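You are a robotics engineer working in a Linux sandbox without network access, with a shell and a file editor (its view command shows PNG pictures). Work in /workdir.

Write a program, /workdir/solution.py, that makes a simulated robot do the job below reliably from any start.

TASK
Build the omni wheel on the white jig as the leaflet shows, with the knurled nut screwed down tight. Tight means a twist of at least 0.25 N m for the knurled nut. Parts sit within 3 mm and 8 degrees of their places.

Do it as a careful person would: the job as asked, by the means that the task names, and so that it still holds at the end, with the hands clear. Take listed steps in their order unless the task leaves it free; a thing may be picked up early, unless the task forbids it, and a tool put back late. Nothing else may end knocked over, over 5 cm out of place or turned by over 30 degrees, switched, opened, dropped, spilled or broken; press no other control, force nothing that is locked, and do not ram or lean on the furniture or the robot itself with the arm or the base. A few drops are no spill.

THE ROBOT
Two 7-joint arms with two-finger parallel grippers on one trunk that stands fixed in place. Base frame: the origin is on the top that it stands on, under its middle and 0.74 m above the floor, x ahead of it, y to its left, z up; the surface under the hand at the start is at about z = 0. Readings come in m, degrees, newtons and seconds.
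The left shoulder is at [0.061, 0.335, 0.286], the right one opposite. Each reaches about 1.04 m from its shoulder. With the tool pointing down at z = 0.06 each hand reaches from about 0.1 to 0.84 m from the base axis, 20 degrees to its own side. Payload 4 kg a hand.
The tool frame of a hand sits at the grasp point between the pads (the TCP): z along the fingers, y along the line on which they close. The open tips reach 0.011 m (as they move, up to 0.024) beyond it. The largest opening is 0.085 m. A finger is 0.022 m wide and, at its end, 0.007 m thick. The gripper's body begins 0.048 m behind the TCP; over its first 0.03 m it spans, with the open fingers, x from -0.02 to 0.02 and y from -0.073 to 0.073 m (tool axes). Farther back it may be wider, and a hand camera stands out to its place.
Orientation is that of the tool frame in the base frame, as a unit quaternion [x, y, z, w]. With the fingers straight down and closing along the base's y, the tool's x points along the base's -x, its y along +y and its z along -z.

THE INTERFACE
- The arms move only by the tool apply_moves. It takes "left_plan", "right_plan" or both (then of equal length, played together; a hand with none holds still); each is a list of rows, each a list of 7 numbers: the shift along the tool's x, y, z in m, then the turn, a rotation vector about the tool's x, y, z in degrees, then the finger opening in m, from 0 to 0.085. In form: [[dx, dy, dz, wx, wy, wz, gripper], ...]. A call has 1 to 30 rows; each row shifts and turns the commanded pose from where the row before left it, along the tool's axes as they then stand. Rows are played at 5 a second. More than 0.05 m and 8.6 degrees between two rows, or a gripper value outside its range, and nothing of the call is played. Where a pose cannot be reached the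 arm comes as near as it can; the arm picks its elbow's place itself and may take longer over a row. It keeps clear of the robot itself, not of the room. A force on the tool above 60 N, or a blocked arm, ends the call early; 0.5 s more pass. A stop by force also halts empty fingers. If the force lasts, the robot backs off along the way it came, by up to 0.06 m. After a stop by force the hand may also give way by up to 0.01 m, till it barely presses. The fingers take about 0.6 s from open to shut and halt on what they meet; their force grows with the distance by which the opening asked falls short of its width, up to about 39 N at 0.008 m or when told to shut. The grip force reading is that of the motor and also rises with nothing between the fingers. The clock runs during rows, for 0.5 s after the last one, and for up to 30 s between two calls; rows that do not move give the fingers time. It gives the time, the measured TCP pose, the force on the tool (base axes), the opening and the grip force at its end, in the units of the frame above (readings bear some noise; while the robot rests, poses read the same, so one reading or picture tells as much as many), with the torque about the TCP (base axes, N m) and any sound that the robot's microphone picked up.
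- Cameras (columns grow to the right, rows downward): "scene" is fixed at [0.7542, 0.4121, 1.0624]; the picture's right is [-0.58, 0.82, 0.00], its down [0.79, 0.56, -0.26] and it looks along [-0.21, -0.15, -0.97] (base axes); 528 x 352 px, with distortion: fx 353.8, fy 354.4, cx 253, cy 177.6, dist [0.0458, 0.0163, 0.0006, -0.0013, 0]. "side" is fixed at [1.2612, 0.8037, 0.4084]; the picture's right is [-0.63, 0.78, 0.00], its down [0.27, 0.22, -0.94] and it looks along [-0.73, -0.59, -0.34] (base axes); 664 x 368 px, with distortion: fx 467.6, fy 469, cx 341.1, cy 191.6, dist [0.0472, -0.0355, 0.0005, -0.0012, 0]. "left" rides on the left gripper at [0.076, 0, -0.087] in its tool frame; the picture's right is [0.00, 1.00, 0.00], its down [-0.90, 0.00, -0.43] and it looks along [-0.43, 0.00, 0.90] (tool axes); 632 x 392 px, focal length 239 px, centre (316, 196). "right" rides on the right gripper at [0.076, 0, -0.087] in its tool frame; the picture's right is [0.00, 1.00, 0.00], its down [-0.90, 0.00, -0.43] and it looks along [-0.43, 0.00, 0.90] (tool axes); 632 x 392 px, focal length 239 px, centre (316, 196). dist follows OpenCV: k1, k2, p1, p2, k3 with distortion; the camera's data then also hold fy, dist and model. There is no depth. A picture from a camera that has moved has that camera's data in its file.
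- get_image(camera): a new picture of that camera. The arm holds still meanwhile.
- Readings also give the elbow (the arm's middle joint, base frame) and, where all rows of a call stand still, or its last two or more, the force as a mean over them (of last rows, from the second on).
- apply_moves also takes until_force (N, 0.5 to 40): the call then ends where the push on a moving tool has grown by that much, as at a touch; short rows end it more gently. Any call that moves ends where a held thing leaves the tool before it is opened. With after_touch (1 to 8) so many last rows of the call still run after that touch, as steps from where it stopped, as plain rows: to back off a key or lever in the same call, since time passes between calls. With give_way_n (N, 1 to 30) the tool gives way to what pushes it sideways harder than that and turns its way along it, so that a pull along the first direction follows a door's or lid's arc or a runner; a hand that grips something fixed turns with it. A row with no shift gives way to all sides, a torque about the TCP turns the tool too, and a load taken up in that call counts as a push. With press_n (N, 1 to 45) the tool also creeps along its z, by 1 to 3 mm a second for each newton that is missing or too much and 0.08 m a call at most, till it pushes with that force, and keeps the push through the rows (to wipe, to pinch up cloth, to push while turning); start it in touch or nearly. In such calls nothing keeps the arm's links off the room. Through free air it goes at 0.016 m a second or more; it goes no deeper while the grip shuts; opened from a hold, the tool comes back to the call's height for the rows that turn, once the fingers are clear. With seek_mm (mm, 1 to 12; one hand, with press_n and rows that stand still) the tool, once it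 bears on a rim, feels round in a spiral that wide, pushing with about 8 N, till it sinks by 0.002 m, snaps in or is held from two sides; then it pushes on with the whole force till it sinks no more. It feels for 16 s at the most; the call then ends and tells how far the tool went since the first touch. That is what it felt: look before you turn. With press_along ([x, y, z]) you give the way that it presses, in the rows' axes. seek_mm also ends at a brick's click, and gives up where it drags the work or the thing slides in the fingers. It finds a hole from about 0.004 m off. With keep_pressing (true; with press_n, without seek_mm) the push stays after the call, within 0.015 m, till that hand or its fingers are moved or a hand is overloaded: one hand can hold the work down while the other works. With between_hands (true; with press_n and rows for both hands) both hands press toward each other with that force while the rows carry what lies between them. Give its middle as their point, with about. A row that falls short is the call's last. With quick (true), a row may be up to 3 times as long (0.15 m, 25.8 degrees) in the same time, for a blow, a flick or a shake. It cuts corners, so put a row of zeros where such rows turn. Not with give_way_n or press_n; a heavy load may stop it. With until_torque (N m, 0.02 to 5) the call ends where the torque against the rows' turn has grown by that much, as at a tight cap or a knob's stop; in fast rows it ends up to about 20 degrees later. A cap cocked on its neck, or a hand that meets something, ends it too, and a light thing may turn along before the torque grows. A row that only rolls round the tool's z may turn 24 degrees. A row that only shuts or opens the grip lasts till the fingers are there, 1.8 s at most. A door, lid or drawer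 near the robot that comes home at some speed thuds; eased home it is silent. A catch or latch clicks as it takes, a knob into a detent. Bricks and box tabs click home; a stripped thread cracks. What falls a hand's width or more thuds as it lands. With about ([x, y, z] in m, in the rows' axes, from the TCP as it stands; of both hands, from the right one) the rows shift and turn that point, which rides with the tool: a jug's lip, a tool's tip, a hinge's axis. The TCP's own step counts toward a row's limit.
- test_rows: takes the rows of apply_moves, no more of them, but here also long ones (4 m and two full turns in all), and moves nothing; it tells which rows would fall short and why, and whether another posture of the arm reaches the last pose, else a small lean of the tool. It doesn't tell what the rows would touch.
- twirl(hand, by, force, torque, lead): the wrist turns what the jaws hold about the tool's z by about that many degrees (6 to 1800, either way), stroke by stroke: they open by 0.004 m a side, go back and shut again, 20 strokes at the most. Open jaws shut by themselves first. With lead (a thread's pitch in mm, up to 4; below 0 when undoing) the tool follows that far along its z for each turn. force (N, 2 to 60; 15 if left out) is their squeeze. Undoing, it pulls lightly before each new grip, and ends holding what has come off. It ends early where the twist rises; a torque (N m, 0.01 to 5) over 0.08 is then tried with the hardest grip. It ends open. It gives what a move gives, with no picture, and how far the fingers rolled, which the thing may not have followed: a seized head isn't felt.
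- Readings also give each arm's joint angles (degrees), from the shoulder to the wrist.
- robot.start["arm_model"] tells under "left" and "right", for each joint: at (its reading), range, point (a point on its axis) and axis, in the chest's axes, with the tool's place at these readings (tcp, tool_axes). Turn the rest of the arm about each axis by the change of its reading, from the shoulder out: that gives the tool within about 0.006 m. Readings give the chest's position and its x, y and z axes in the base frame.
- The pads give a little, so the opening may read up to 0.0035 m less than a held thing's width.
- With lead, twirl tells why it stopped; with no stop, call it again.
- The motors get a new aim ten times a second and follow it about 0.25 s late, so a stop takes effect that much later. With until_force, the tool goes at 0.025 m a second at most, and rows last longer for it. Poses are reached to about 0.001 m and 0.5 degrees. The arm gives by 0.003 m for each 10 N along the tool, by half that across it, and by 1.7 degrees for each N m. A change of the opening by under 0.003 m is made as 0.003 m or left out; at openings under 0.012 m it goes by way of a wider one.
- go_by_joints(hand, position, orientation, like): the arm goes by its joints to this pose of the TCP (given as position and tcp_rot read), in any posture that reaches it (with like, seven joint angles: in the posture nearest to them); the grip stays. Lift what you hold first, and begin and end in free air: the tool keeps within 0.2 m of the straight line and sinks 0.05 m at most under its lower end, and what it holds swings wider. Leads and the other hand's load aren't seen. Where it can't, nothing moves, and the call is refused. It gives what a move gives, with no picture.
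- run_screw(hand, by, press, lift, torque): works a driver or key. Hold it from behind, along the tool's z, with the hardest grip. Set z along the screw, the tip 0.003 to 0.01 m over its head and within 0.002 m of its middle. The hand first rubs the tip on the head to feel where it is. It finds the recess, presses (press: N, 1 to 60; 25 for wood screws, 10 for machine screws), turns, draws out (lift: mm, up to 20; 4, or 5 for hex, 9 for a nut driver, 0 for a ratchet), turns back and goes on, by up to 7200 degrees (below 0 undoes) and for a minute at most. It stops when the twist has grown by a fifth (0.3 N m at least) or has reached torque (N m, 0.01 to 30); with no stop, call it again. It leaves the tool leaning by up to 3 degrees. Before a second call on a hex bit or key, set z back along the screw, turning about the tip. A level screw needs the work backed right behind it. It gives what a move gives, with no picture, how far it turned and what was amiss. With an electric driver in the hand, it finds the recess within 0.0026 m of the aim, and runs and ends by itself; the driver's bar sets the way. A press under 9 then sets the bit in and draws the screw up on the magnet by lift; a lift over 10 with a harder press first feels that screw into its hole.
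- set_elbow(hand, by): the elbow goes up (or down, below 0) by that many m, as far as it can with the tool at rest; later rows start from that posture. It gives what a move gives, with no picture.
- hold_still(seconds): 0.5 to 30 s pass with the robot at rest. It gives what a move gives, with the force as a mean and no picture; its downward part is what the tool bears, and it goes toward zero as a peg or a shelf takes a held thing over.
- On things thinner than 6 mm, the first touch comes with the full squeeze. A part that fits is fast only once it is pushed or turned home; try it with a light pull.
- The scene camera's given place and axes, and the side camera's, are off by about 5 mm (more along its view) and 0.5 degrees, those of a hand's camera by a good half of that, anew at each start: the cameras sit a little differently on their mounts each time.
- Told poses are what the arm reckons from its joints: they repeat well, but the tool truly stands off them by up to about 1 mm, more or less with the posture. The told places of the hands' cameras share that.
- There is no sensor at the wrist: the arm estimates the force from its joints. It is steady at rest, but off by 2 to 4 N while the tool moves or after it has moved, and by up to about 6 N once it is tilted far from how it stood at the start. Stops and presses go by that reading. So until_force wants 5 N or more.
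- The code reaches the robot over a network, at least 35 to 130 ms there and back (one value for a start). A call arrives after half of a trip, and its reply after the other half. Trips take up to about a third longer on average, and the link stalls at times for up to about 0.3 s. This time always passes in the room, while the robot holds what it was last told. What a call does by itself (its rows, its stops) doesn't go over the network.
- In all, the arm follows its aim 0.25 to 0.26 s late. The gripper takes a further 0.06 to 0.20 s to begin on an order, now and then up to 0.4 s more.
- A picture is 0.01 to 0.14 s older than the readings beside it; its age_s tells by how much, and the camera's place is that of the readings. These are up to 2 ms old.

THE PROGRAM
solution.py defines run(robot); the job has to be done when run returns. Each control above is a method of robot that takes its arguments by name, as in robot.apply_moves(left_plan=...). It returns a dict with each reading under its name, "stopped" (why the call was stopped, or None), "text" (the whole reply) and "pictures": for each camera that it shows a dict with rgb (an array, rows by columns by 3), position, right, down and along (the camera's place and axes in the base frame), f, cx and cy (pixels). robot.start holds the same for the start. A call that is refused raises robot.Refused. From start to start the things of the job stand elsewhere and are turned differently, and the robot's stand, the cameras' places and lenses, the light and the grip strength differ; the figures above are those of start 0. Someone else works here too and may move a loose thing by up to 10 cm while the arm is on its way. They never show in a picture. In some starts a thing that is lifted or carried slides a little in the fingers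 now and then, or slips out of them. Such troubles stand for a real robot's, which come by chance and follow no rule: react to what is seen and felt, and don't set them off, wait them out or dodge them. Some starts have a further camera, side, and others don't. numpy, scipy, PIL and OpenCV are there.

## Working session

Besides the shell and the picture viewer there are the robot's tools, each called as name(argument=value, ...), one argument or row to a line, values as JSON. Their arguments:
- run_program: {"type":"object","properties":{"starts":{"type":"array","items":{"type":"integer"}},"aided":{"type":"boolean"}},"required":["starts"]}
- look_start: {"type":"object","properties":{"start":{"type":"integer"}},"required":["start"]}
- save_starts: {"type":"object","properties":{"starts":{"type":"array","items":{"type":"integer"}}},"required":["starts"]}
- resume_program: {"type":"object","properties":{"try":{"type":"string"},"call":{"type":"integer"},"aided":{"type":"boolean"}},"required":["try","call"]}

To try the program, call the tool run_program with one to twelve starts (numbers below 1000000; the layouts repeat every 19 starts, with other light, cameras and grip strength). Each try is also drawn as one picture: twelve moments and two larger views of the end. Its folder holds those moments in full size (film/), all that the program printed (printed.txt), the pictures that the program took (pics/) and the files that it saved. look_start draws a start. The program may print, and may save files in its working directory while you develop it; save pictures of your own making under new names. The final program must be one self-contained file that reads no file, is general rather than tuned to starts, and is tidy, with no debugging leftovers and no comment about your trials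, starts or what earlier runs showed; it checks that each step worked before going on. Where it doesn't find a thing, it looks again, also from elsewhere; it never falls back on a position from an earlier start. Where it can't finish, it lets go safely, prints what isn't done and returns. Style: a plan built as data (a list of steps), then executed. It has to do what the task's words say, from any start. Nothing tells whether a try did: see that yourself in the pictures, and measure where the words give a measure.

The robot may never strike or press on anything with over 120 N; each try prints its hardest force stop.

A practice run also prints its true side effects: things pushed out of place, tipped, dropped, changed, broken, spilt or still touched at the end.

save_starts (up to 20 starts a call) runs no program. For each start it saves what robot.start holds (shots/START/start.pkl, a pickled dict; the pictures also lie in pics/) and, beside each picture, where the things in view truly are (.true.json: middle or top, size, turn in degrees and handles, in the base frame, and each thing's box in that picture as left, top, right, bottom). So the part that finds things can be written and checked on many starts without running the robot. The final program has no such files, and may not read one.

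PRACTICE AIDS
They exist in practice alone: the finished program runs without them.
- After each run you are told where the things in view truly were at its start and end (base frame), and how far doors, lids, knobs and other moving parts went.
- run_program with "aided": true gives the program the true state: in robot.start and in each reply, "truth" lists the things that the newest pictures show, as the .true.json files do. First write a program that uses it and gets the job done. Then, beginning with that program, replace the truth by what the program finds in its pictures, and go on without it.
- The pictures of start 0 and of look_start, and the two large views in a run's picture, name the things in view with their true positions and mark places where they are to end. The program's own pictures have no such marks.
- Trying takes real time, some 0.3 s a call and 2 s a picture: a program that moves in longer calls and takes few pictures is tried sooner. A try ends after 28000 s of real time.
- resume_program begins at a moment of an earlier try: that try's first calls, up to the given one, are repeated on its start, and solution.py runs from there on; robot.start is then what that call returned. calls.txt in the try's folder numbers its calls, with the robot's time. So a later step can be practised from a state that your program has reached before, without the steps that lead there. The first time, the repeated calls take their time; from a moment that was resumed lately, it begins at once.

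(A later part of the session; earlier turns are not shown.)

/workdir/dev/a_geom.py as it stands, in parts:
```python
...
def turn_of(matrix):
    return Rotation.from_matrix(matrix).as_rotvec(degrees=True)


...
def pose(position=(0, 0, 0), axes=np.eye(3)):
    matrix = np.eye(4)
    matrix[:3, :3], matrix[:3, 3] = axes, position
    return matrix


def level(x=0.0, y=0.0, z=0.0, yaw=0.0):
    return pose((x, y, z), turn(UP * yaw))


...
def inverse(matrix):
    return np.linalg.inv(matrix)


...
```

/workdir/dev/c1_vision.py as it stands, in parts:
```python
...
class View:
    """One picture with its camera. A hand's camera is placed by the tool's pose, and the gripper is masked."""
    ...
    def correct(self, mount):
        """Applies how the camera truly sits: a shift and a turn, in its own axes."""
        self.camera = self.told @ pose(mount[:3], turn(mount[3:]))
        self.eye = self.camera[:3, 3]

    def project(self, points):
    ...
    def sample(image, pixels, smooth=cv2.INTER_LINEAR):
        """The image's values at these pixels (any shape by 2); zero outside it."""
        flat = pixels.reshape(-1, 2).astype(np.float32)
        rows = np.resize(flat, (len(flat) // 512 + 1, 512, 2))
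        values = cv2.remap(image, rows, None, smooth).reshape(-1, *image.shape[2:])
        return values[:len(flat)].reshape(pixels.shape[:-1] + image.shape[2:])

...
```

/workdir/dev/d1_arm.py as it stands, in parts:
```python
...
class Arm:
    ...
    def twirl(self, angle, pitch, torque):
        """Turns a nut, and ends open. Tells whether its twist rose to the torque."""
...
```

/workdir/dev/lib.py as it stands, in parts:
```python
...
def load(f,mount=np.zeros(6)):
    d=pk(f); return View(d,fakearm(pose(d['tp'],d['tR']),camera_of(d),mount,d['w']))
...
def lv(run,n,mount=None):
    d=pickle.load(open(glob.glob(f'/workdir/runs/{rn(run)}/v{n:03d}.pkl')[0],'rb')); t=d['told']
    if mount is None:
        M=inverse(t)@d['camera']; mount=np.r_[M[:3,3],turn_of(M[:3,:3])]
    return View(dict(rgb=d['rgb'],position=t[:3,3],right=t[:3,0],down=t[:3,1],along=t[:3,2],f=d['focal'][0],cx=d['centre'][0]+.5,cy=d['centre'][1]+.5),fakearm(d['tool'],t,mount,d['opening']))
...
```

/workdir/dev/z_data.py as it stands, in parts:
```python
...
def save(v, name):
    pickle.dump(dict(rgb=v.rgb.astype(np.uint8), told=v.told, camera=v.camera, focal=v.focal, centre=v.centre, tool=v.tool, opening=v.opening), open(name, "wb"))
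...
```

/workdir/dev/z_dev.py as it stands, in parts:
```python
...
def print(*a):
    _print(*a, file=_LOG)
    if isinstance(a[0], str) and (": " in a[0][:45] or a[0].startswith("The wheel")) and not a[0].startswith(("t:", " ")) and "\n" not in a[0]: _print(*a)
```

```bash
cd /workdir; cat > solution.py <<'E'
import numpy as np
from scipy.spatial.transform import Rotation
def run(robot):
    h='left'
    def go(rows,**k):
        r=robot.apply_moves(left_plan=rows,**k); return r
    print(robot.start['left_position'],robot.start['left_force'])
    r=go([[0,0,-0.005,0,0,0,0.057]]+[[0,0,0,0,0,0,0.057]]*3); print(r['left_position'],r['left_force'])
    r=go([[0,0,0,0,0,0,0.0]]*4); print('grip',r[h+'_grip_width'],r[h+'_grip_force'],r['left_position'],r['left_force'])
    line=[]
    for k in range(13):
        r=go([[0,0,0.001,0,0,0,0.0]]+[[0,0,0,0,0,0,0.0]]*1); line.append('%.1f:%.1f'%(r['left_position'][2]*1000,r['left_force'][2]))
    print(line)
    print([ (r['left_position'][2],r['left_force'][2]) for r in (robot.hold_still(seconds=2) for k in range(4))])
    go([[0,0,-0.003,0,0,0,0.0]]*2)
    r=go([[0,0,0,0,0,0,0.057]]*4); print(r['left_position'],r['left_force'])
    go([[0,0,-0.02,0,0,0,0.057]]*4)
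E
```

```text
(no output)
```

resume_program(
  try="013_start104",
  call=424,
)

```text
start 104: the program ran to its end; ended at 896 s after 22 calls; force stops 0; side effects: none; picture: runs/016_start104/film.png
truly, at the start (base frame, m): hub plate middle [0.552, 0.298, 0.031], turned 125.0 degrees; middle plate middle [0.554, 0.104, 0.013], turned 144.0 degrees; cover plate middle [0.881, 0.071, 0.004], turned -172.0 degrees; thrust washer middle [0.715, 0.081, 0.004], turned -119.0 degrees; wheel roller middle [0.365, 0.259, 0.018], turned 180.0 degrees; wheel roller middle [0.312, 0.259, 0.018], turned 180.0 degrees; wheel roller middle [0.261, 0.259, 0.018], turned 180.0 degrees; wheel roller middle [0.208, 0.259, 0.018], turned 180.0 degrees; wheel roller middle [0.156, 0.259, 0.018], turned 180.0 degrees; wheel roller middle [0.365, 0.175, 0.018], turned 180.0 degrees; wheel roller middle [0.312, 0.175, 0.018], turned 180.0 degrees; wheel roller middle [0.261, 0.175, 0.018], turned 180.0 degrees; wheel roller middle [0.208, 0.175, 0.018], turned 180.0 degrees; wheel roller middle [0.156, 0.175, 0.018], turned 180.0 degrees; knurled nut middle [0.975, 0.208, 0.007], turned 95.0 degrees; leaflet middle [0.525, -0.152, 0.133], turned -171.0 degrees
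truly, at the end (base frame, m): hub plate middle [0.506, 0.2, 0.051], turned 107.0 degrees; middle plate middle [0.505, 0.202, 0.044], turned 179.0 degrees; cover plate middle [0.503, 0.202, 0.06], turned 179.0 degrees; thrust washer middle [0.506, 0.202, 0.068], turned -118.0 degrees; wheel roller middle [0.491, 0.25, 0.028], turned -73.0 degrees; wheel roller middle [0.489, 0.155, 0.028], turned -109.0 degrees; wheel roller middle [0.522, 0.249, 0.053], turned -109.0 degrees; wheel roller middle [0.464, 0.173, 0.053], turned 35.0 degrees; wheel roller middle [0.555, 0.2, 0.053], turned 179.0 degrees; wheel roller middle [0.546, 0.23, 0.028], turned -145.0 degrees; wheel roller middle [0.455, 0.203, 0.028], turned 179.0 degrees; wheel roller middle [0.545, 0.171, 0.028], turned 143.0 degrees; wheel roller middle [0.465, 0.232, 0.053], turned -37.0 degrees; wheel roller middle [0.52, 0.154, 0.053], turned -73.0 degrees; knurled nut middle [0.505, 0.202, 0.079], turned -151.0 degrees; leaflet middle [0.525, -0.152, 0.133], turned -171.0 degrees
[0.505, 0.2014, 0.0995] [-1.7, 1.2, -0.2]
[0.5055, 0.2016, 0.1043] [1.1, 0.1, 1.5]
grip 0.038 21.5 [0.5052, 0.2018, 0.1042] [0.0, -0.1, 0.9]
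['104.2:3.4', '104.2:5.5', '104.2:7.5', '104.2:9.6', '104.2:11.6', '104.1:13.4', '104.1:13.3', '102.7:14.4', '101.4:13.8', '100.1:14.1', '99.7:14.1', '97.9:13.2', '97.5:13.1']
[(0.0974, 13.2), (0.0974, 13.1), (0.0974, 13.2), (0.0974, 13.2)]
[0.5054, 0.202, 0.0974] [-0.2, 0.1, 1.0]
```

```bash
cd /workdir; cat > solution.py <<'E'
import numpy as np
from scipy.spatial.transform import Rotation
def run(robot):
    h='left'
    def go(rows,**k):
        r=robot.apply_moves(left_plan=rows,**k); return r
    def yaw(r): 
        x=Rotation.from_quat(r[h+'_tcp_rot']).as_matrix()[:,0]; return np.degrees(np.arctan2(x[1],x[0]))
    def say(w,r): print(w,r['left_position'],round(yaw(r)),r['left_force'],r['left_wrist_torque'],r['left_grip_width'],r['left_grip_force'],r['stopped'])
    W=0.027
    go([[0,0,-0.014,0,0,0,0.057]]+[[0,0,0,0,0,-15,0.057]]*4)
    r=go([[0,0,0,0,0,0,W]]*4); say('set',r)
    r=go([[0,0,0,0,0,0,W]]*12,press_n=45,keep_pressing=True); say('pressed',r)
    for k in range(8):
        r=go([[0,0,0,0,0,4,W]]*3,press_n=45,keep_pressing=True); say('rolled',r)
    r=go([[0,0,-0.01,0,0,0,W]]*4); say('up',r)
E
```

```text
(no output)
```

resume_program(
  try="013_start104",
  call=424,
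)

```text
start 104: the program ran to its end; ended at 885 s after 12 calls; force stops 0; side effects: om washer is still touched; om nut is still touched; picture: runs/017_start104/film.png
truly, at the start (base frame, m): hub plate middle [0.552, 0.298, 0.031], turned 125.0 degrees; middle plate middle [0.554, 0.104, 0.013], turned 144.0 degrees; cover plate middle [0.881, 0.071, 0.004], turned -172.0 degrees; thrust washer middle [0.715, 0.081, 0.004], turned -119.0 degrees; wheel roller middle [0.365, 0.259, 0.018], turned 180.0 degrees; wheel roller middle [0.312, 0.259, 0.018], turned 180.0 degrees; wheel roller middle [0.261, 0.259, 0.018], turned 180.0 degrees; wheel roller middle [0.208, 0.259, 0.018], turned 180.0 degrees; wheel roller middle [0.156, 0.259, 0.018], turned 180.0 degrees; wheel roller middle [0.365, 0.175, 0.018], turned 180.0 degrees; wheel roller middle [0.312, 0.175, 0.018], turned 180.0 degrees; wheel roller middle [0.261, 0.175, 0.018], turned 180.0 degrees; wheel roller middle [0.208, 0.175, 0.018], turned 180.0 degrees; wheel roller middle [0.156, 0.175, 0.018], turned 180.0 degrees; knurled nut middle [0.975, 0.208, 0.007], turned 95.0 degrees; leaflet middle [0.525, -0.152, 0.133], turned -171.0 degrees
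truly, at the end (base frame, m): hub plate middle [0.506, 0.2, 0.051], turned 106.0 degrees; middle plate middle [0.505, 0.202, 0.044], turned 177.0 degrees; cover plate middle [0.503, 0.202, 0.06], turned 177.0 degrees; thrust washer middle [0.506, 0.202, 0.068], turned -119.0 degrees; wheel roller middle [0.492, 0.251, 0.028], turned -74.0 degrees; wheel roller middle [0.488, 0.155, 0.028], turned -110.0 degrees; wheel roller middle [0.523, 0.248, 0.053], turned -111.0 degrees; wheel roller middle [0.464, 0.174, 0.053], turned 33.0 degrees; wheel roller middle [0.556, 0.199, 0.053], turned 177.0 degrees; wheel roller middle [0.547, 0.23, 0.028], turned -146.0 degrees; wheel roller middle [0.455, 0.204, 0.028], turned 178.0 degrees; wheel roller middle [0.544, 0.171, 0.028], turned 142.0 degrees; wheel roller middle [0.466, 0.233, 0.053], turned -39.0 degrees; wheel roller middle [0.518, 0.153, 0.053], turned -75.0 degrees; knurled nut middle [0.505, 0.202, 0.079], turned -153.0 degrees; leaflet middle [0.525, -0.152, 0.133], turned -171.0 degrees
set [0.5048, 0.2022, 0.1136] -61 [-1.8, 0.4, 1.7] [0.26, -0.25, 0.03] 0.0272 0.1 None
pressed [0.5066, 0.2027, 0.1093] -61 [-9.1, 7.9, 44.2] [-0.26, 1.04, -0.15] 0.03 7.3 None
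rolled [0.5079, 0.1994, 0.1094] -73 [-6.6, 1.8, 44.6] [0.14, 0.88, 0.34] 0.0304 8.6 None
rolled [0.5079, 0.1961, 0.1095] -85 [-6.7, -4.2, 42.9] [0.18, 0.67, 0.58] 0.0296 7.1 None
rolled [0.5069, 0.1942, 0.1098] -91 [-2.1, 0.9, 3.1] [0.14, -0.24, 0.06] 0.0264 0.2 stopped in row 3 (left hand): the held thing left the tool; the commanded pose is now the measured one
rolled [0.5094, 0.1905, 0.1096] -103 [-5.7, 0.4, 35.8] [0.43, 0.66, 0.29] 0.0289 5.8 None
rolled [0.5067, 0.1881, 0.1083] -114 [-13.1, -2.4, 43.3] [0.25, 0.83, 0.48] 0.0325 9.2 None
rolled [0.51, 0.19, 0.0935] -127 [-3.5, -2.7, 22.3] [0.11, -0.26, 0.11] 0.0365 7.1 None
rolled [0.5094, 0.1925, 0.0684] -139 [1.3, -0.1, 10.9] [0.42, 0.05, 0.15] 0.0821 0.0 None
rolled [0.5105, 0.1903, 0.0614] -151 [-5.6, 0.0, 30.1] [0.15, -0.27, 0.13] 0.0825 0.1 None
up [0.5064, 0.1961, 0.0869] -151 [-3.9, 4.5, 10.3] [0.29, 0.21, -0.02] 0.0583 5.1 None
```

```bash
cd /workdir; cat > solution.py <<'E'
import numpy as np, pickle
from scipy.spatial.transform import Rotation
def run(robot):
    h='left'; pics=[]
    def go(rows,**k):
        r=robot.apply_moves(left_plan=rows,**k); return r
    def yaw(r): 
        x=Rotation.from_quat(r[h+'_tcp_rot']).as_matrix()[:,0]; return np.degrees(np.arctan2(x[1],x[0]))
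    def say(w,r): print(w,r['left_position'],round(yaw(r)),r['left_force'],r['left_wrist_torque'][2],r['left_grip_width'],r['left_grip_force'],r['stopped'])
    def pic(name):
        r=robot.get_image(camera='left'); pics.append((name,r['pictures']['left'])); pickle.dump(pics,open('pics.pkl','wb'))
    O=0.057
    go([[0,0,-0.002,0,0,0,O]]+[[0,0,0,0,0,-15,O]]*4); pic('start')
    for W,ang in ((0.036,10),(0.036,10),(0.036,10),(0.036,10),(0.036,10),(0.036,30),(0.035,20),(0.034,20),(0.033,20),(0.032,20),(0.030,20),(0.0,20),(0.0,40)):
        r=go([[0,0,0,0,0,0,W]]*3); n=ang//5
        r=go([[0,0,0,0,0,5,W]]*n); say((W,ang),r)
        go([[0,0,0,0,0,0,O]]*2+[[0,0,0,0,0,-5,O]]*n+[[0,0,0,0,0,0,O]]); pic((W,ang,r['left_grip_force']))
    W=0.021
    for F in (30,45,55):
        go([[0,0,-0.012,0,0,0,O]]+[[0,0,0,0,0,0,W]]*3)
        d=0.002+F/2050
        r=go([[0,0,d/10,0,0,0,W]]*10); say('pressed',r)
        r=go([[0,0,0,0,0,3,W]]*7); say('rolled',r)
        go([[0,0,-d/5,0,0,0,W]]*5+[[0,0,0,0,0,-7,O]]*3+[[0,0,0.006,0,0,0,O]]*2+[[0,0,0,0,0,0,O]]); pic(('top',F))
    r=go([[0,0,-0.01,0,0,0,O]]*4)
E
```

```text
(no output)
```

resume_program(
  try="013_start104",
  call=400,
)

```text
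start 104: the program ran to its end; ended at 759 s after 70 calls; force stops 0; side effects: none; picture: runs/018_start104/film.png
truly, at the start (base frame, m): hub plate middle [0.552, 0.298, 0.031], turned 125.0 degrees; middle plate middle [0.554, 0.104, 0.013], turned 144.0 degrees; cover plate middle [0.881, 0.071, 0.004], turned -172.0 degrees; thrust washer middle [0.715, 0.081, 0.004], turned -119.0 degrees; wheel roller middle [0.365, 0.259, 0.018], turned 180.0 degrees; wheel roller middle [0.312, 0.259, 0.018], turned 180.0 degrees; wheel roller middle [0.261, 0.259, 0.018], turned 180.0 degrees; wheel roller middle [0.208, 0.259, 0.018], turned 180.0 degrees; wheel roller middle [0.156, 0.259, 0.018], turned 180.0 degrees; wheel roller middle [0.365, 0.175, 0.018], turned 180.0 degrees; wheel roller middle [0.312, 0.175, 0.018], turned 180.0 degrees; wheel roller middle [0.261, 0.175, 0.018], turned 180.0 degrees; wheel roller middle [0.208, 0.175, 0.018], turned 180.0 degrees; wheel roller middle [0.156, 0.175, 0.018], turned 180.0 degrees; knurled nut middle [0.975, 0.208, 0.007], turned 95.0 degrees; leaflet middle [0.525, -0.152, 0.133], turned -171.0 degrees
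truly, at the end (base frame, m): hub plate middle [0.506, 0.2, 0.051], turned 105.0 degrees; middle plate middle [0.505, 0.202, 0.044], turned 177.0 degrees; cover plate middle [0.503, 0.202, 0.06], turned 177.0 degrees; thrust washer middle [0.506, 0.202, 0.068], turned -118.0 degrees; wheel roller middle [0.492, 0.251, 0.028], turned -75.0 degrees; wheel roller middle [0.488, 0.155, 0.028], turned -111.0 degrees; wheel roller middle [0.523, 0.249, 0.053], turned -111.0 degrees; wheel roller middle [0.463, 0.174, 0.053], turned 33.0 degrees; wheel roller middle [0.555, 0.199, 0.053], turned 177.0 degrees; wheel roller middle [0.547, 0.229, 0.028], turned -147.0 degrees; wheel roller middle [0.455, 0.204, 0.028], turned 177.0 degrees; wheel roller middle [0.544, 0.17, 0.028], turned 141.0 degrees; wheel roller middle [0.466, 0.233, 0.053], turned -39.0 degrees; wheel roller middle [0.518, 0.153, 0.053], turned -75.0 degrees; knurled nut middle [0.505, 0.202, 0.079], turned -146.0 degrees; leaflet middle [0.525, -0.152, 0.133], turned -171.0 degrees
(0.036, 10) [0.5054, 0.2018, 0.1007] -180 [0.0, 1.1, 0.0] 0.17 0.038 3.1 None
(0.036, 10) [0.5051, 0.2019, 0.1005] -180 [-2.6, 1.7, 1.7] 0.06 0.0376 3.9 None
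(0.036, 10) [0.5051, 0.2018, 0.1005] -179 [-1.7, 2.1, 1.3] 0.2 0.0372 1.9 None
(0.036, 10) [0.5053, 0.2018, 0.1005] -180 [-0.8, 2.3, 1.7] -0.08 0.0372 2.2 None
(0.036, 10) [0.5058, 0.2018, 0.1004] -180 [0.5, 0.5, 0.6] 0.2 0.0372 2.0 None
(0.036, 30) [0.5057, 0.2017, 0.1005] 161 [-0.7, 0.6, 1.5] 0.11 0.0376 3.0 None
(0.035, 20) [0.5053, 0.2019, 0.1006] 170 [-1.9, 0.3, 1.8] 0.05 0.038 6.3 None
(0.034, 20) [0.5053, 0.2018, 0.1008] 170 [0.1, -0.1, 0.2] 0.19 0.0376 7.8 None
(0.033, 20) [0.5053, 0.2019, 0.1003] 171 [-0.9, 0.2, 0.8] 0.1 0.0376 10.4 None
(0.032, 20) [0.5054, 0.2017, 0.1007] 171 [-2.4, 1.3, 1.7] 0.23 0.0376 12.3 None
(0.03, 20) [0.5058, 0.2017, 0.1011] 171 [-0.1, 0.2, -0.5] 0.39 0.0369 17.2 None
(0.0, 20) [0.5053, 0.2021, 0.1009] 171 [-0.1, 0.2, -0.4] 0.31 0.0369 21.6 None
(0.0, 40) [0.5052, 0.202, 0.1008] 151 [-0.1, 0.0, 0.1] 0.2 0.038 21.7 None
pressed [0.5055, 0.2013, 0.1101] -170 [-10.1, 2.3, 30.2] 0.16 0.022 2.4 None
rolled [0.5076, 0.2004, 0.1099] 170 [-4.3, 2.9, 28.1] 0.34 0.0224 1.8 None
pressed [0.5054, 0.2001, 0.1099] -170 [-11.7, 4.6, 44.8] 0.28 0.0236 5.2 None
rolled [0.5079, 0.1974, 0.1091] 170 [-7.0, -0.2, 39.7] 0.3 0.0256 6.9 None
pressed [0.506, 0.1999, 0.1099] -170 [-12.5, 3.3, 52.8] 0.1 0.0239 6.5 None
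rolled [0.5076, 0.1959, 0.1067] 169 [-7.3, -3.8, 45.0] 0.29 0.034 13.9 None
```

```bash
cd /workdir; cat > dev/t27.py <<'E'
import sys; sys.path.insert(0,'dev')
from lib import *
P=pickle.load(open(sys.argv[1]+'/pics.pkl','rb')); ims=[]; prev=None; acc=0
v0=lv('013_start104',74); M=inverse(v0.told)@v0.camera; mount=np.r_[M[:3,3],turn_of(M[:3,:3])]
ang=np.arange(0,360,0.25)
for name,p in P:
    v=View(p); v.correct(mount)
    f=Fit([v],SHAPES['nut'],level(0.505,0.2018,0.0708),(1.5,1.5,1,0,0,0)); c=f.pose[:3,3]
    ring=np.stack([c+np.c_[np.cos(np.radians(ang)),np.sin(np.radians(ang)),0*ang]*r*MM+UP*0.0142 for r in np.arange(15,19.6,0.25)])
    im=View.sample(v.rgb,v.project(ring),cv2.INTER_CUBIC); ims.append(im)
    s=np.log(im[8:14].mean((0,2))+10); s=s-cv2.blur(s[None],(61,1))[0]
    F=np.fft.rfft(s); k=np.argmax(np.abs(F[14:60]))+14
    print(name,c.round(4),round(f.quality,2),k,[(kk,round(-np.degrees(np.angle(F[kk]))/kk,1),round(abs(F[kk]))) for kk in (int(sys.argv[2]),)])
Image.fromarray(np.concatenate([np.repeat(i,2,0) for i in ims]).clip(0,255).astype(np.uint8)).save('t.png')
E
python3 dev/t27.py runs/018_start104 24
```

```text
start [0.5051 0.2018 0.0704] 0.58 22 [(24, np.float32(5.0), 24)]
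(0.036, 10, 3.1) [0.5057 0.2019 0.0697] 0.57 27 [(24, np.float32(-5.9), 24)]
(0.036, 10, 3.9) [0.5055 0.2017 0.07  ] 0.58 26 [(24, np.float32(3.1), 26)]
(0.036, 10, 1.9) [0.5056 0.2017 0.0699] 0.58 26 [(24, np.float32(2.2), 15)]
(0.036, 10, 2.2) [0.5053 0.2018 0.07  ] 0.53 26 [(24, np.float32(0.1), 31)]
(0.036, 10, 2.0) [0.5052 0.2018 0.0701] 0.57 26 [(24, np.float32(1.5), 17)]
(0.036, 30, 3.0) [0.5055 0.2018 0.0697] 0.54 26 [(24, np.float32(-0.0), 31)]
(0.035, 20, 6.3) [0.5057 0.2016 0.07  ] 0.57 26 [(24, np.float32(-1.7), 25)]
(0.034, 20, 7.8) [0.5053 0.2016 0.0703] 0.55 25 [(24, np.float32(-4.1), 18)]
(0.033, 20, 10.4) [0.5056 0.2018 0.07  ] 0.57 25 [(24, np.float32(-6.6), 23)]
(0.032, 20, 12.3) [0.5055 0.2019 0.0699] 0.56 25 [(24, np.float32(-6.4), 22)]
(0.03, 20, 17.2) [0.5055 0.2017 0.0702] 0.62 26 [(24, np.float32(3.6), 16)]
(0.0, 20, 21.6) [0.5056 0.2017 0.0702] 0.55 25 [(24, np.float32(1.9), 31)]
(0.0, 40, 21.7) [0.5056 0.2016 0.0701] 0.56 25 [(24, np.float32(-0.9), 28)]
('top', 30) [0.5056 0.2015 0.0701] 0.54 26 [(24, np.float32(-0.1), 22)]
('top', 45) [0.5056 0.2017 0.0702] 0.6 25 [(24, np.float32(0.2), 23)]
('top', 55) [0.5055 0.2016 0.0701] 0.56 25 [(24, np.float32(-1.1), 29)]
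```

View /workdir/t.png

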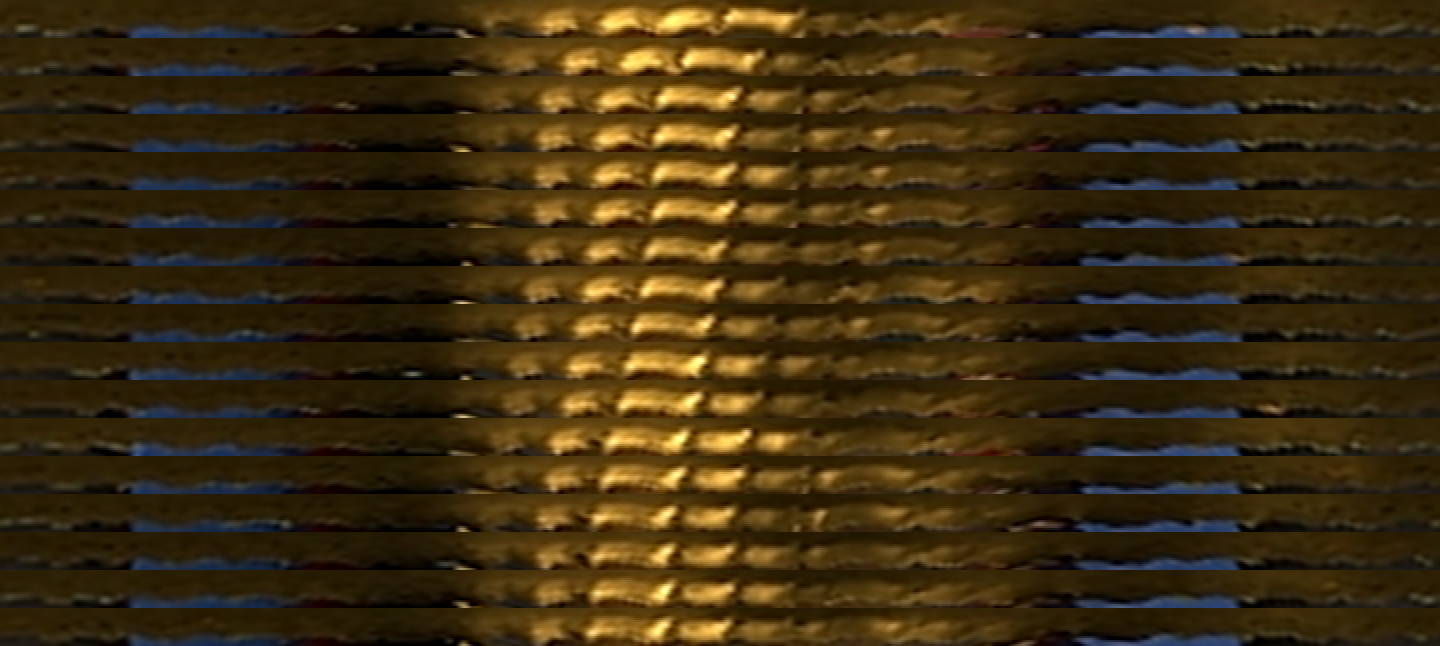

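```bash
cd /workdir; cat > solution.py <<'E'
import numpy as np, pickle
from scipy.spatial.transform import Rotation
def run(robot):
    h='left'; pics=[]
    def go(rows,**k):
        r=robot.apply_moves(left_plan=rows,**k); return r
    def yaw(r): 
        x=Rotation.from_quat(r[h+'_tcp_rot']).as_matrix()[:,0]; return np.degrees(np.arctan2(x[1],x[0]))
    def say(w,r): print(w,r['t'],r.get('fingers rolled'),r.get('strokes'),r['left_position'],round(yaw(r)),r['left_grip_width'],r['stopped'])
    def pic(name):
        r=robot.get_image(camera='left'); pics.append((name,r['pictures']['left'])); pickle.dump(pics,open('pics.pkl','wb')); return r
    O=0.057
    r=go([[0,0,-0.002,0,0,0,O]]+[[0,0,0,0,0,-15,O]]*4); pic('start'); y0=yaw(r); z0=r['left_position'][2]
    for by,force,tq in ((60,15,0.08),(60,15,0.2),(60,15,0.3),(60,15,0.45),(60,15,0.45),(60,40,0.45),(60,60,0.45),(150,15,0.45),(150,15,0.6),(300,15,0.6)):
        r=robot.twirl(hand='left',by=by,force=force,torque=tq,lead=1.75); say((by,force,tq),r)
        d=(yaw(r)-y0+270)%360-270; n=int(abs(d)/20)+1
        go([[0,0,r['left_position'][2]-z0,0,0,0,O]]+[[0,0,0,0,0,d/n,O]]*n+[[0,0,0,0,0,0,O]]); pic((by,force,tq))
    r=go([[0,0,-0.01,0,0,0,O]]*4)
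E
```

```text
(no output)
```

resume_program(
  try="013_start104",
  call=400,
)

```text
start 104: the program ran to its end; ended at 821 s after 33 calls; force stops 0; side effects: none; picture: runs/019_start104/film.png
truly, at the start (base frame, m): hub plate middle [0.552, 0.298, 0.031], turned 125.0 degrees; middle plate middle [0.554, 0.104, 0.013], turned 144.0 degrees; cover plate middle [0.881, 0.071, 0.004], turned -172.0 degrees; thrust washer middle [0.715, 0.081, 0.004], turned -119.0 degrees; wheel roller middle [0.365, 0.259, 0.018], turned 180.0 degrees; wheel roller middle [0.312, 0.259, 0.018], turned 180.0 degrees; wheel roller middle [0.261, 0.259, 0.018], turned 180.0 degrees; wheel roller middle [0.208, 0.259, 0.018], turned 180.0 degrees; wheel roller middle [0.156, 0.259, 0.018], turned 180.0 degrees; wheel roller middle [0.365, 0.175, 0.018], turned 180.0 degrees; wheel roller middle [0.312, 0.175, 0.018], turned 180.0 degrees; wheel roller middle [0.261, 0.175, 0.018], turned 180.0 degrees; wheel roller middle [0.208, 0.175, 0.018], turned 180.0 degrees; wheel roller middle [0.156, 0.175, 0.018], turned 180.0 degrees; knurled nut middle [0.975, 0.208, 0.007], turned 95.0 degrees; leaflet middle [0.525, -0.152, 0.133], turned -171.0 degrees
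truly, at the end (base frame, m): hub plate middle [0.506, 0.2, 0.051], turned 106.0 degrees; middle plate middle [0.505, 0.202, 0.044], turned 177.0 degrees; cover plate middle [0.503, 0.202, 0.06], turned 177.0 degrees; thrust washer middle [0.506, 0.202, 0.068], turned -118.0 degrees; wheel roller middle [0.492, 0.251, 0.028], turned -75.0 degrees; wheel roller middle [0.488, 0.155, 0.028], turned -111.0 degrees; wheel roller middle [0.523, 0.248, 0.053], turned -111.0 degrees; wheel roller middle [0.463, 0.174, 0.053], turned 33.0 degrees; wheel roller middle [0.555, 0.2, 0.053], turned 177.0 degrees; wheel roller middle [0.547, 0.23, 0.028], turned -146.0 degrees; wheel roller middle [0.455, 0.204, 0.028], turned 178.0 degrees; wheel roller middle [0.545, 0.171, 0.028], turned 142.0 degrees; wheel roller middle [0.466, 0.233, 0.053], turned -38.0 degrees; wheel roller middle [0.519, 0.153, 0.053], turned -75.0 degrees; knurled nut middle [0.505, 0.202, 0.079], turned -151.0 degrees; leaflet middle [0.525, -0.152, 0.133], turned -171.0 degrees
(60, 15, 0.08) 673.9 12.0 2 [0.5053, 0.2018, 0.1005] 170 0.0572 the twist at the wrist rose to the torque asked for
(60, 15, 0.2) 687.7 12.0 2 [0.5056, 0.2017, 0.1009] 171 0.0572 the twist at the wrist rose to the torque asked for
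(60, 15, 0.3) 701.4 11.0 2 [0.5051, 0.2016, 0.1007] 169 0.0572 the twist at the wrist rose to the torque asked for
(60, 15, 0.45) 710.5 60.0 1 [0.505, 0.2012, 0.1006] 131 0.0572 None
(60, 15, 0.45) 719.9 60.0 1 [0.5047, 0.2021, 0.1009] 130 0.0572 None
(60, 40, 0.45) 729.5 60.0 1 [0.5049, 0.2019, 0.1009] 131 0.0568 None
(60, 60, 0.45) 739.1 60.0 1 [0.5053, 0.2022, 0.0998] 131 0.0568 None
(150, 15, 0.45) 759.8 150.0 2 [0.5055, 0.2014, 0.1016] 161 0.0568 None
(150, 15, 0.6) 780.2 150.0 2 [0.5048, 0.2015, 0.101] 161 0.0568 None
(300, 15, 0.6) 817.6 300.0 3 [0.5057, 0.2021, 0.1014] -108 0.0564 None
```

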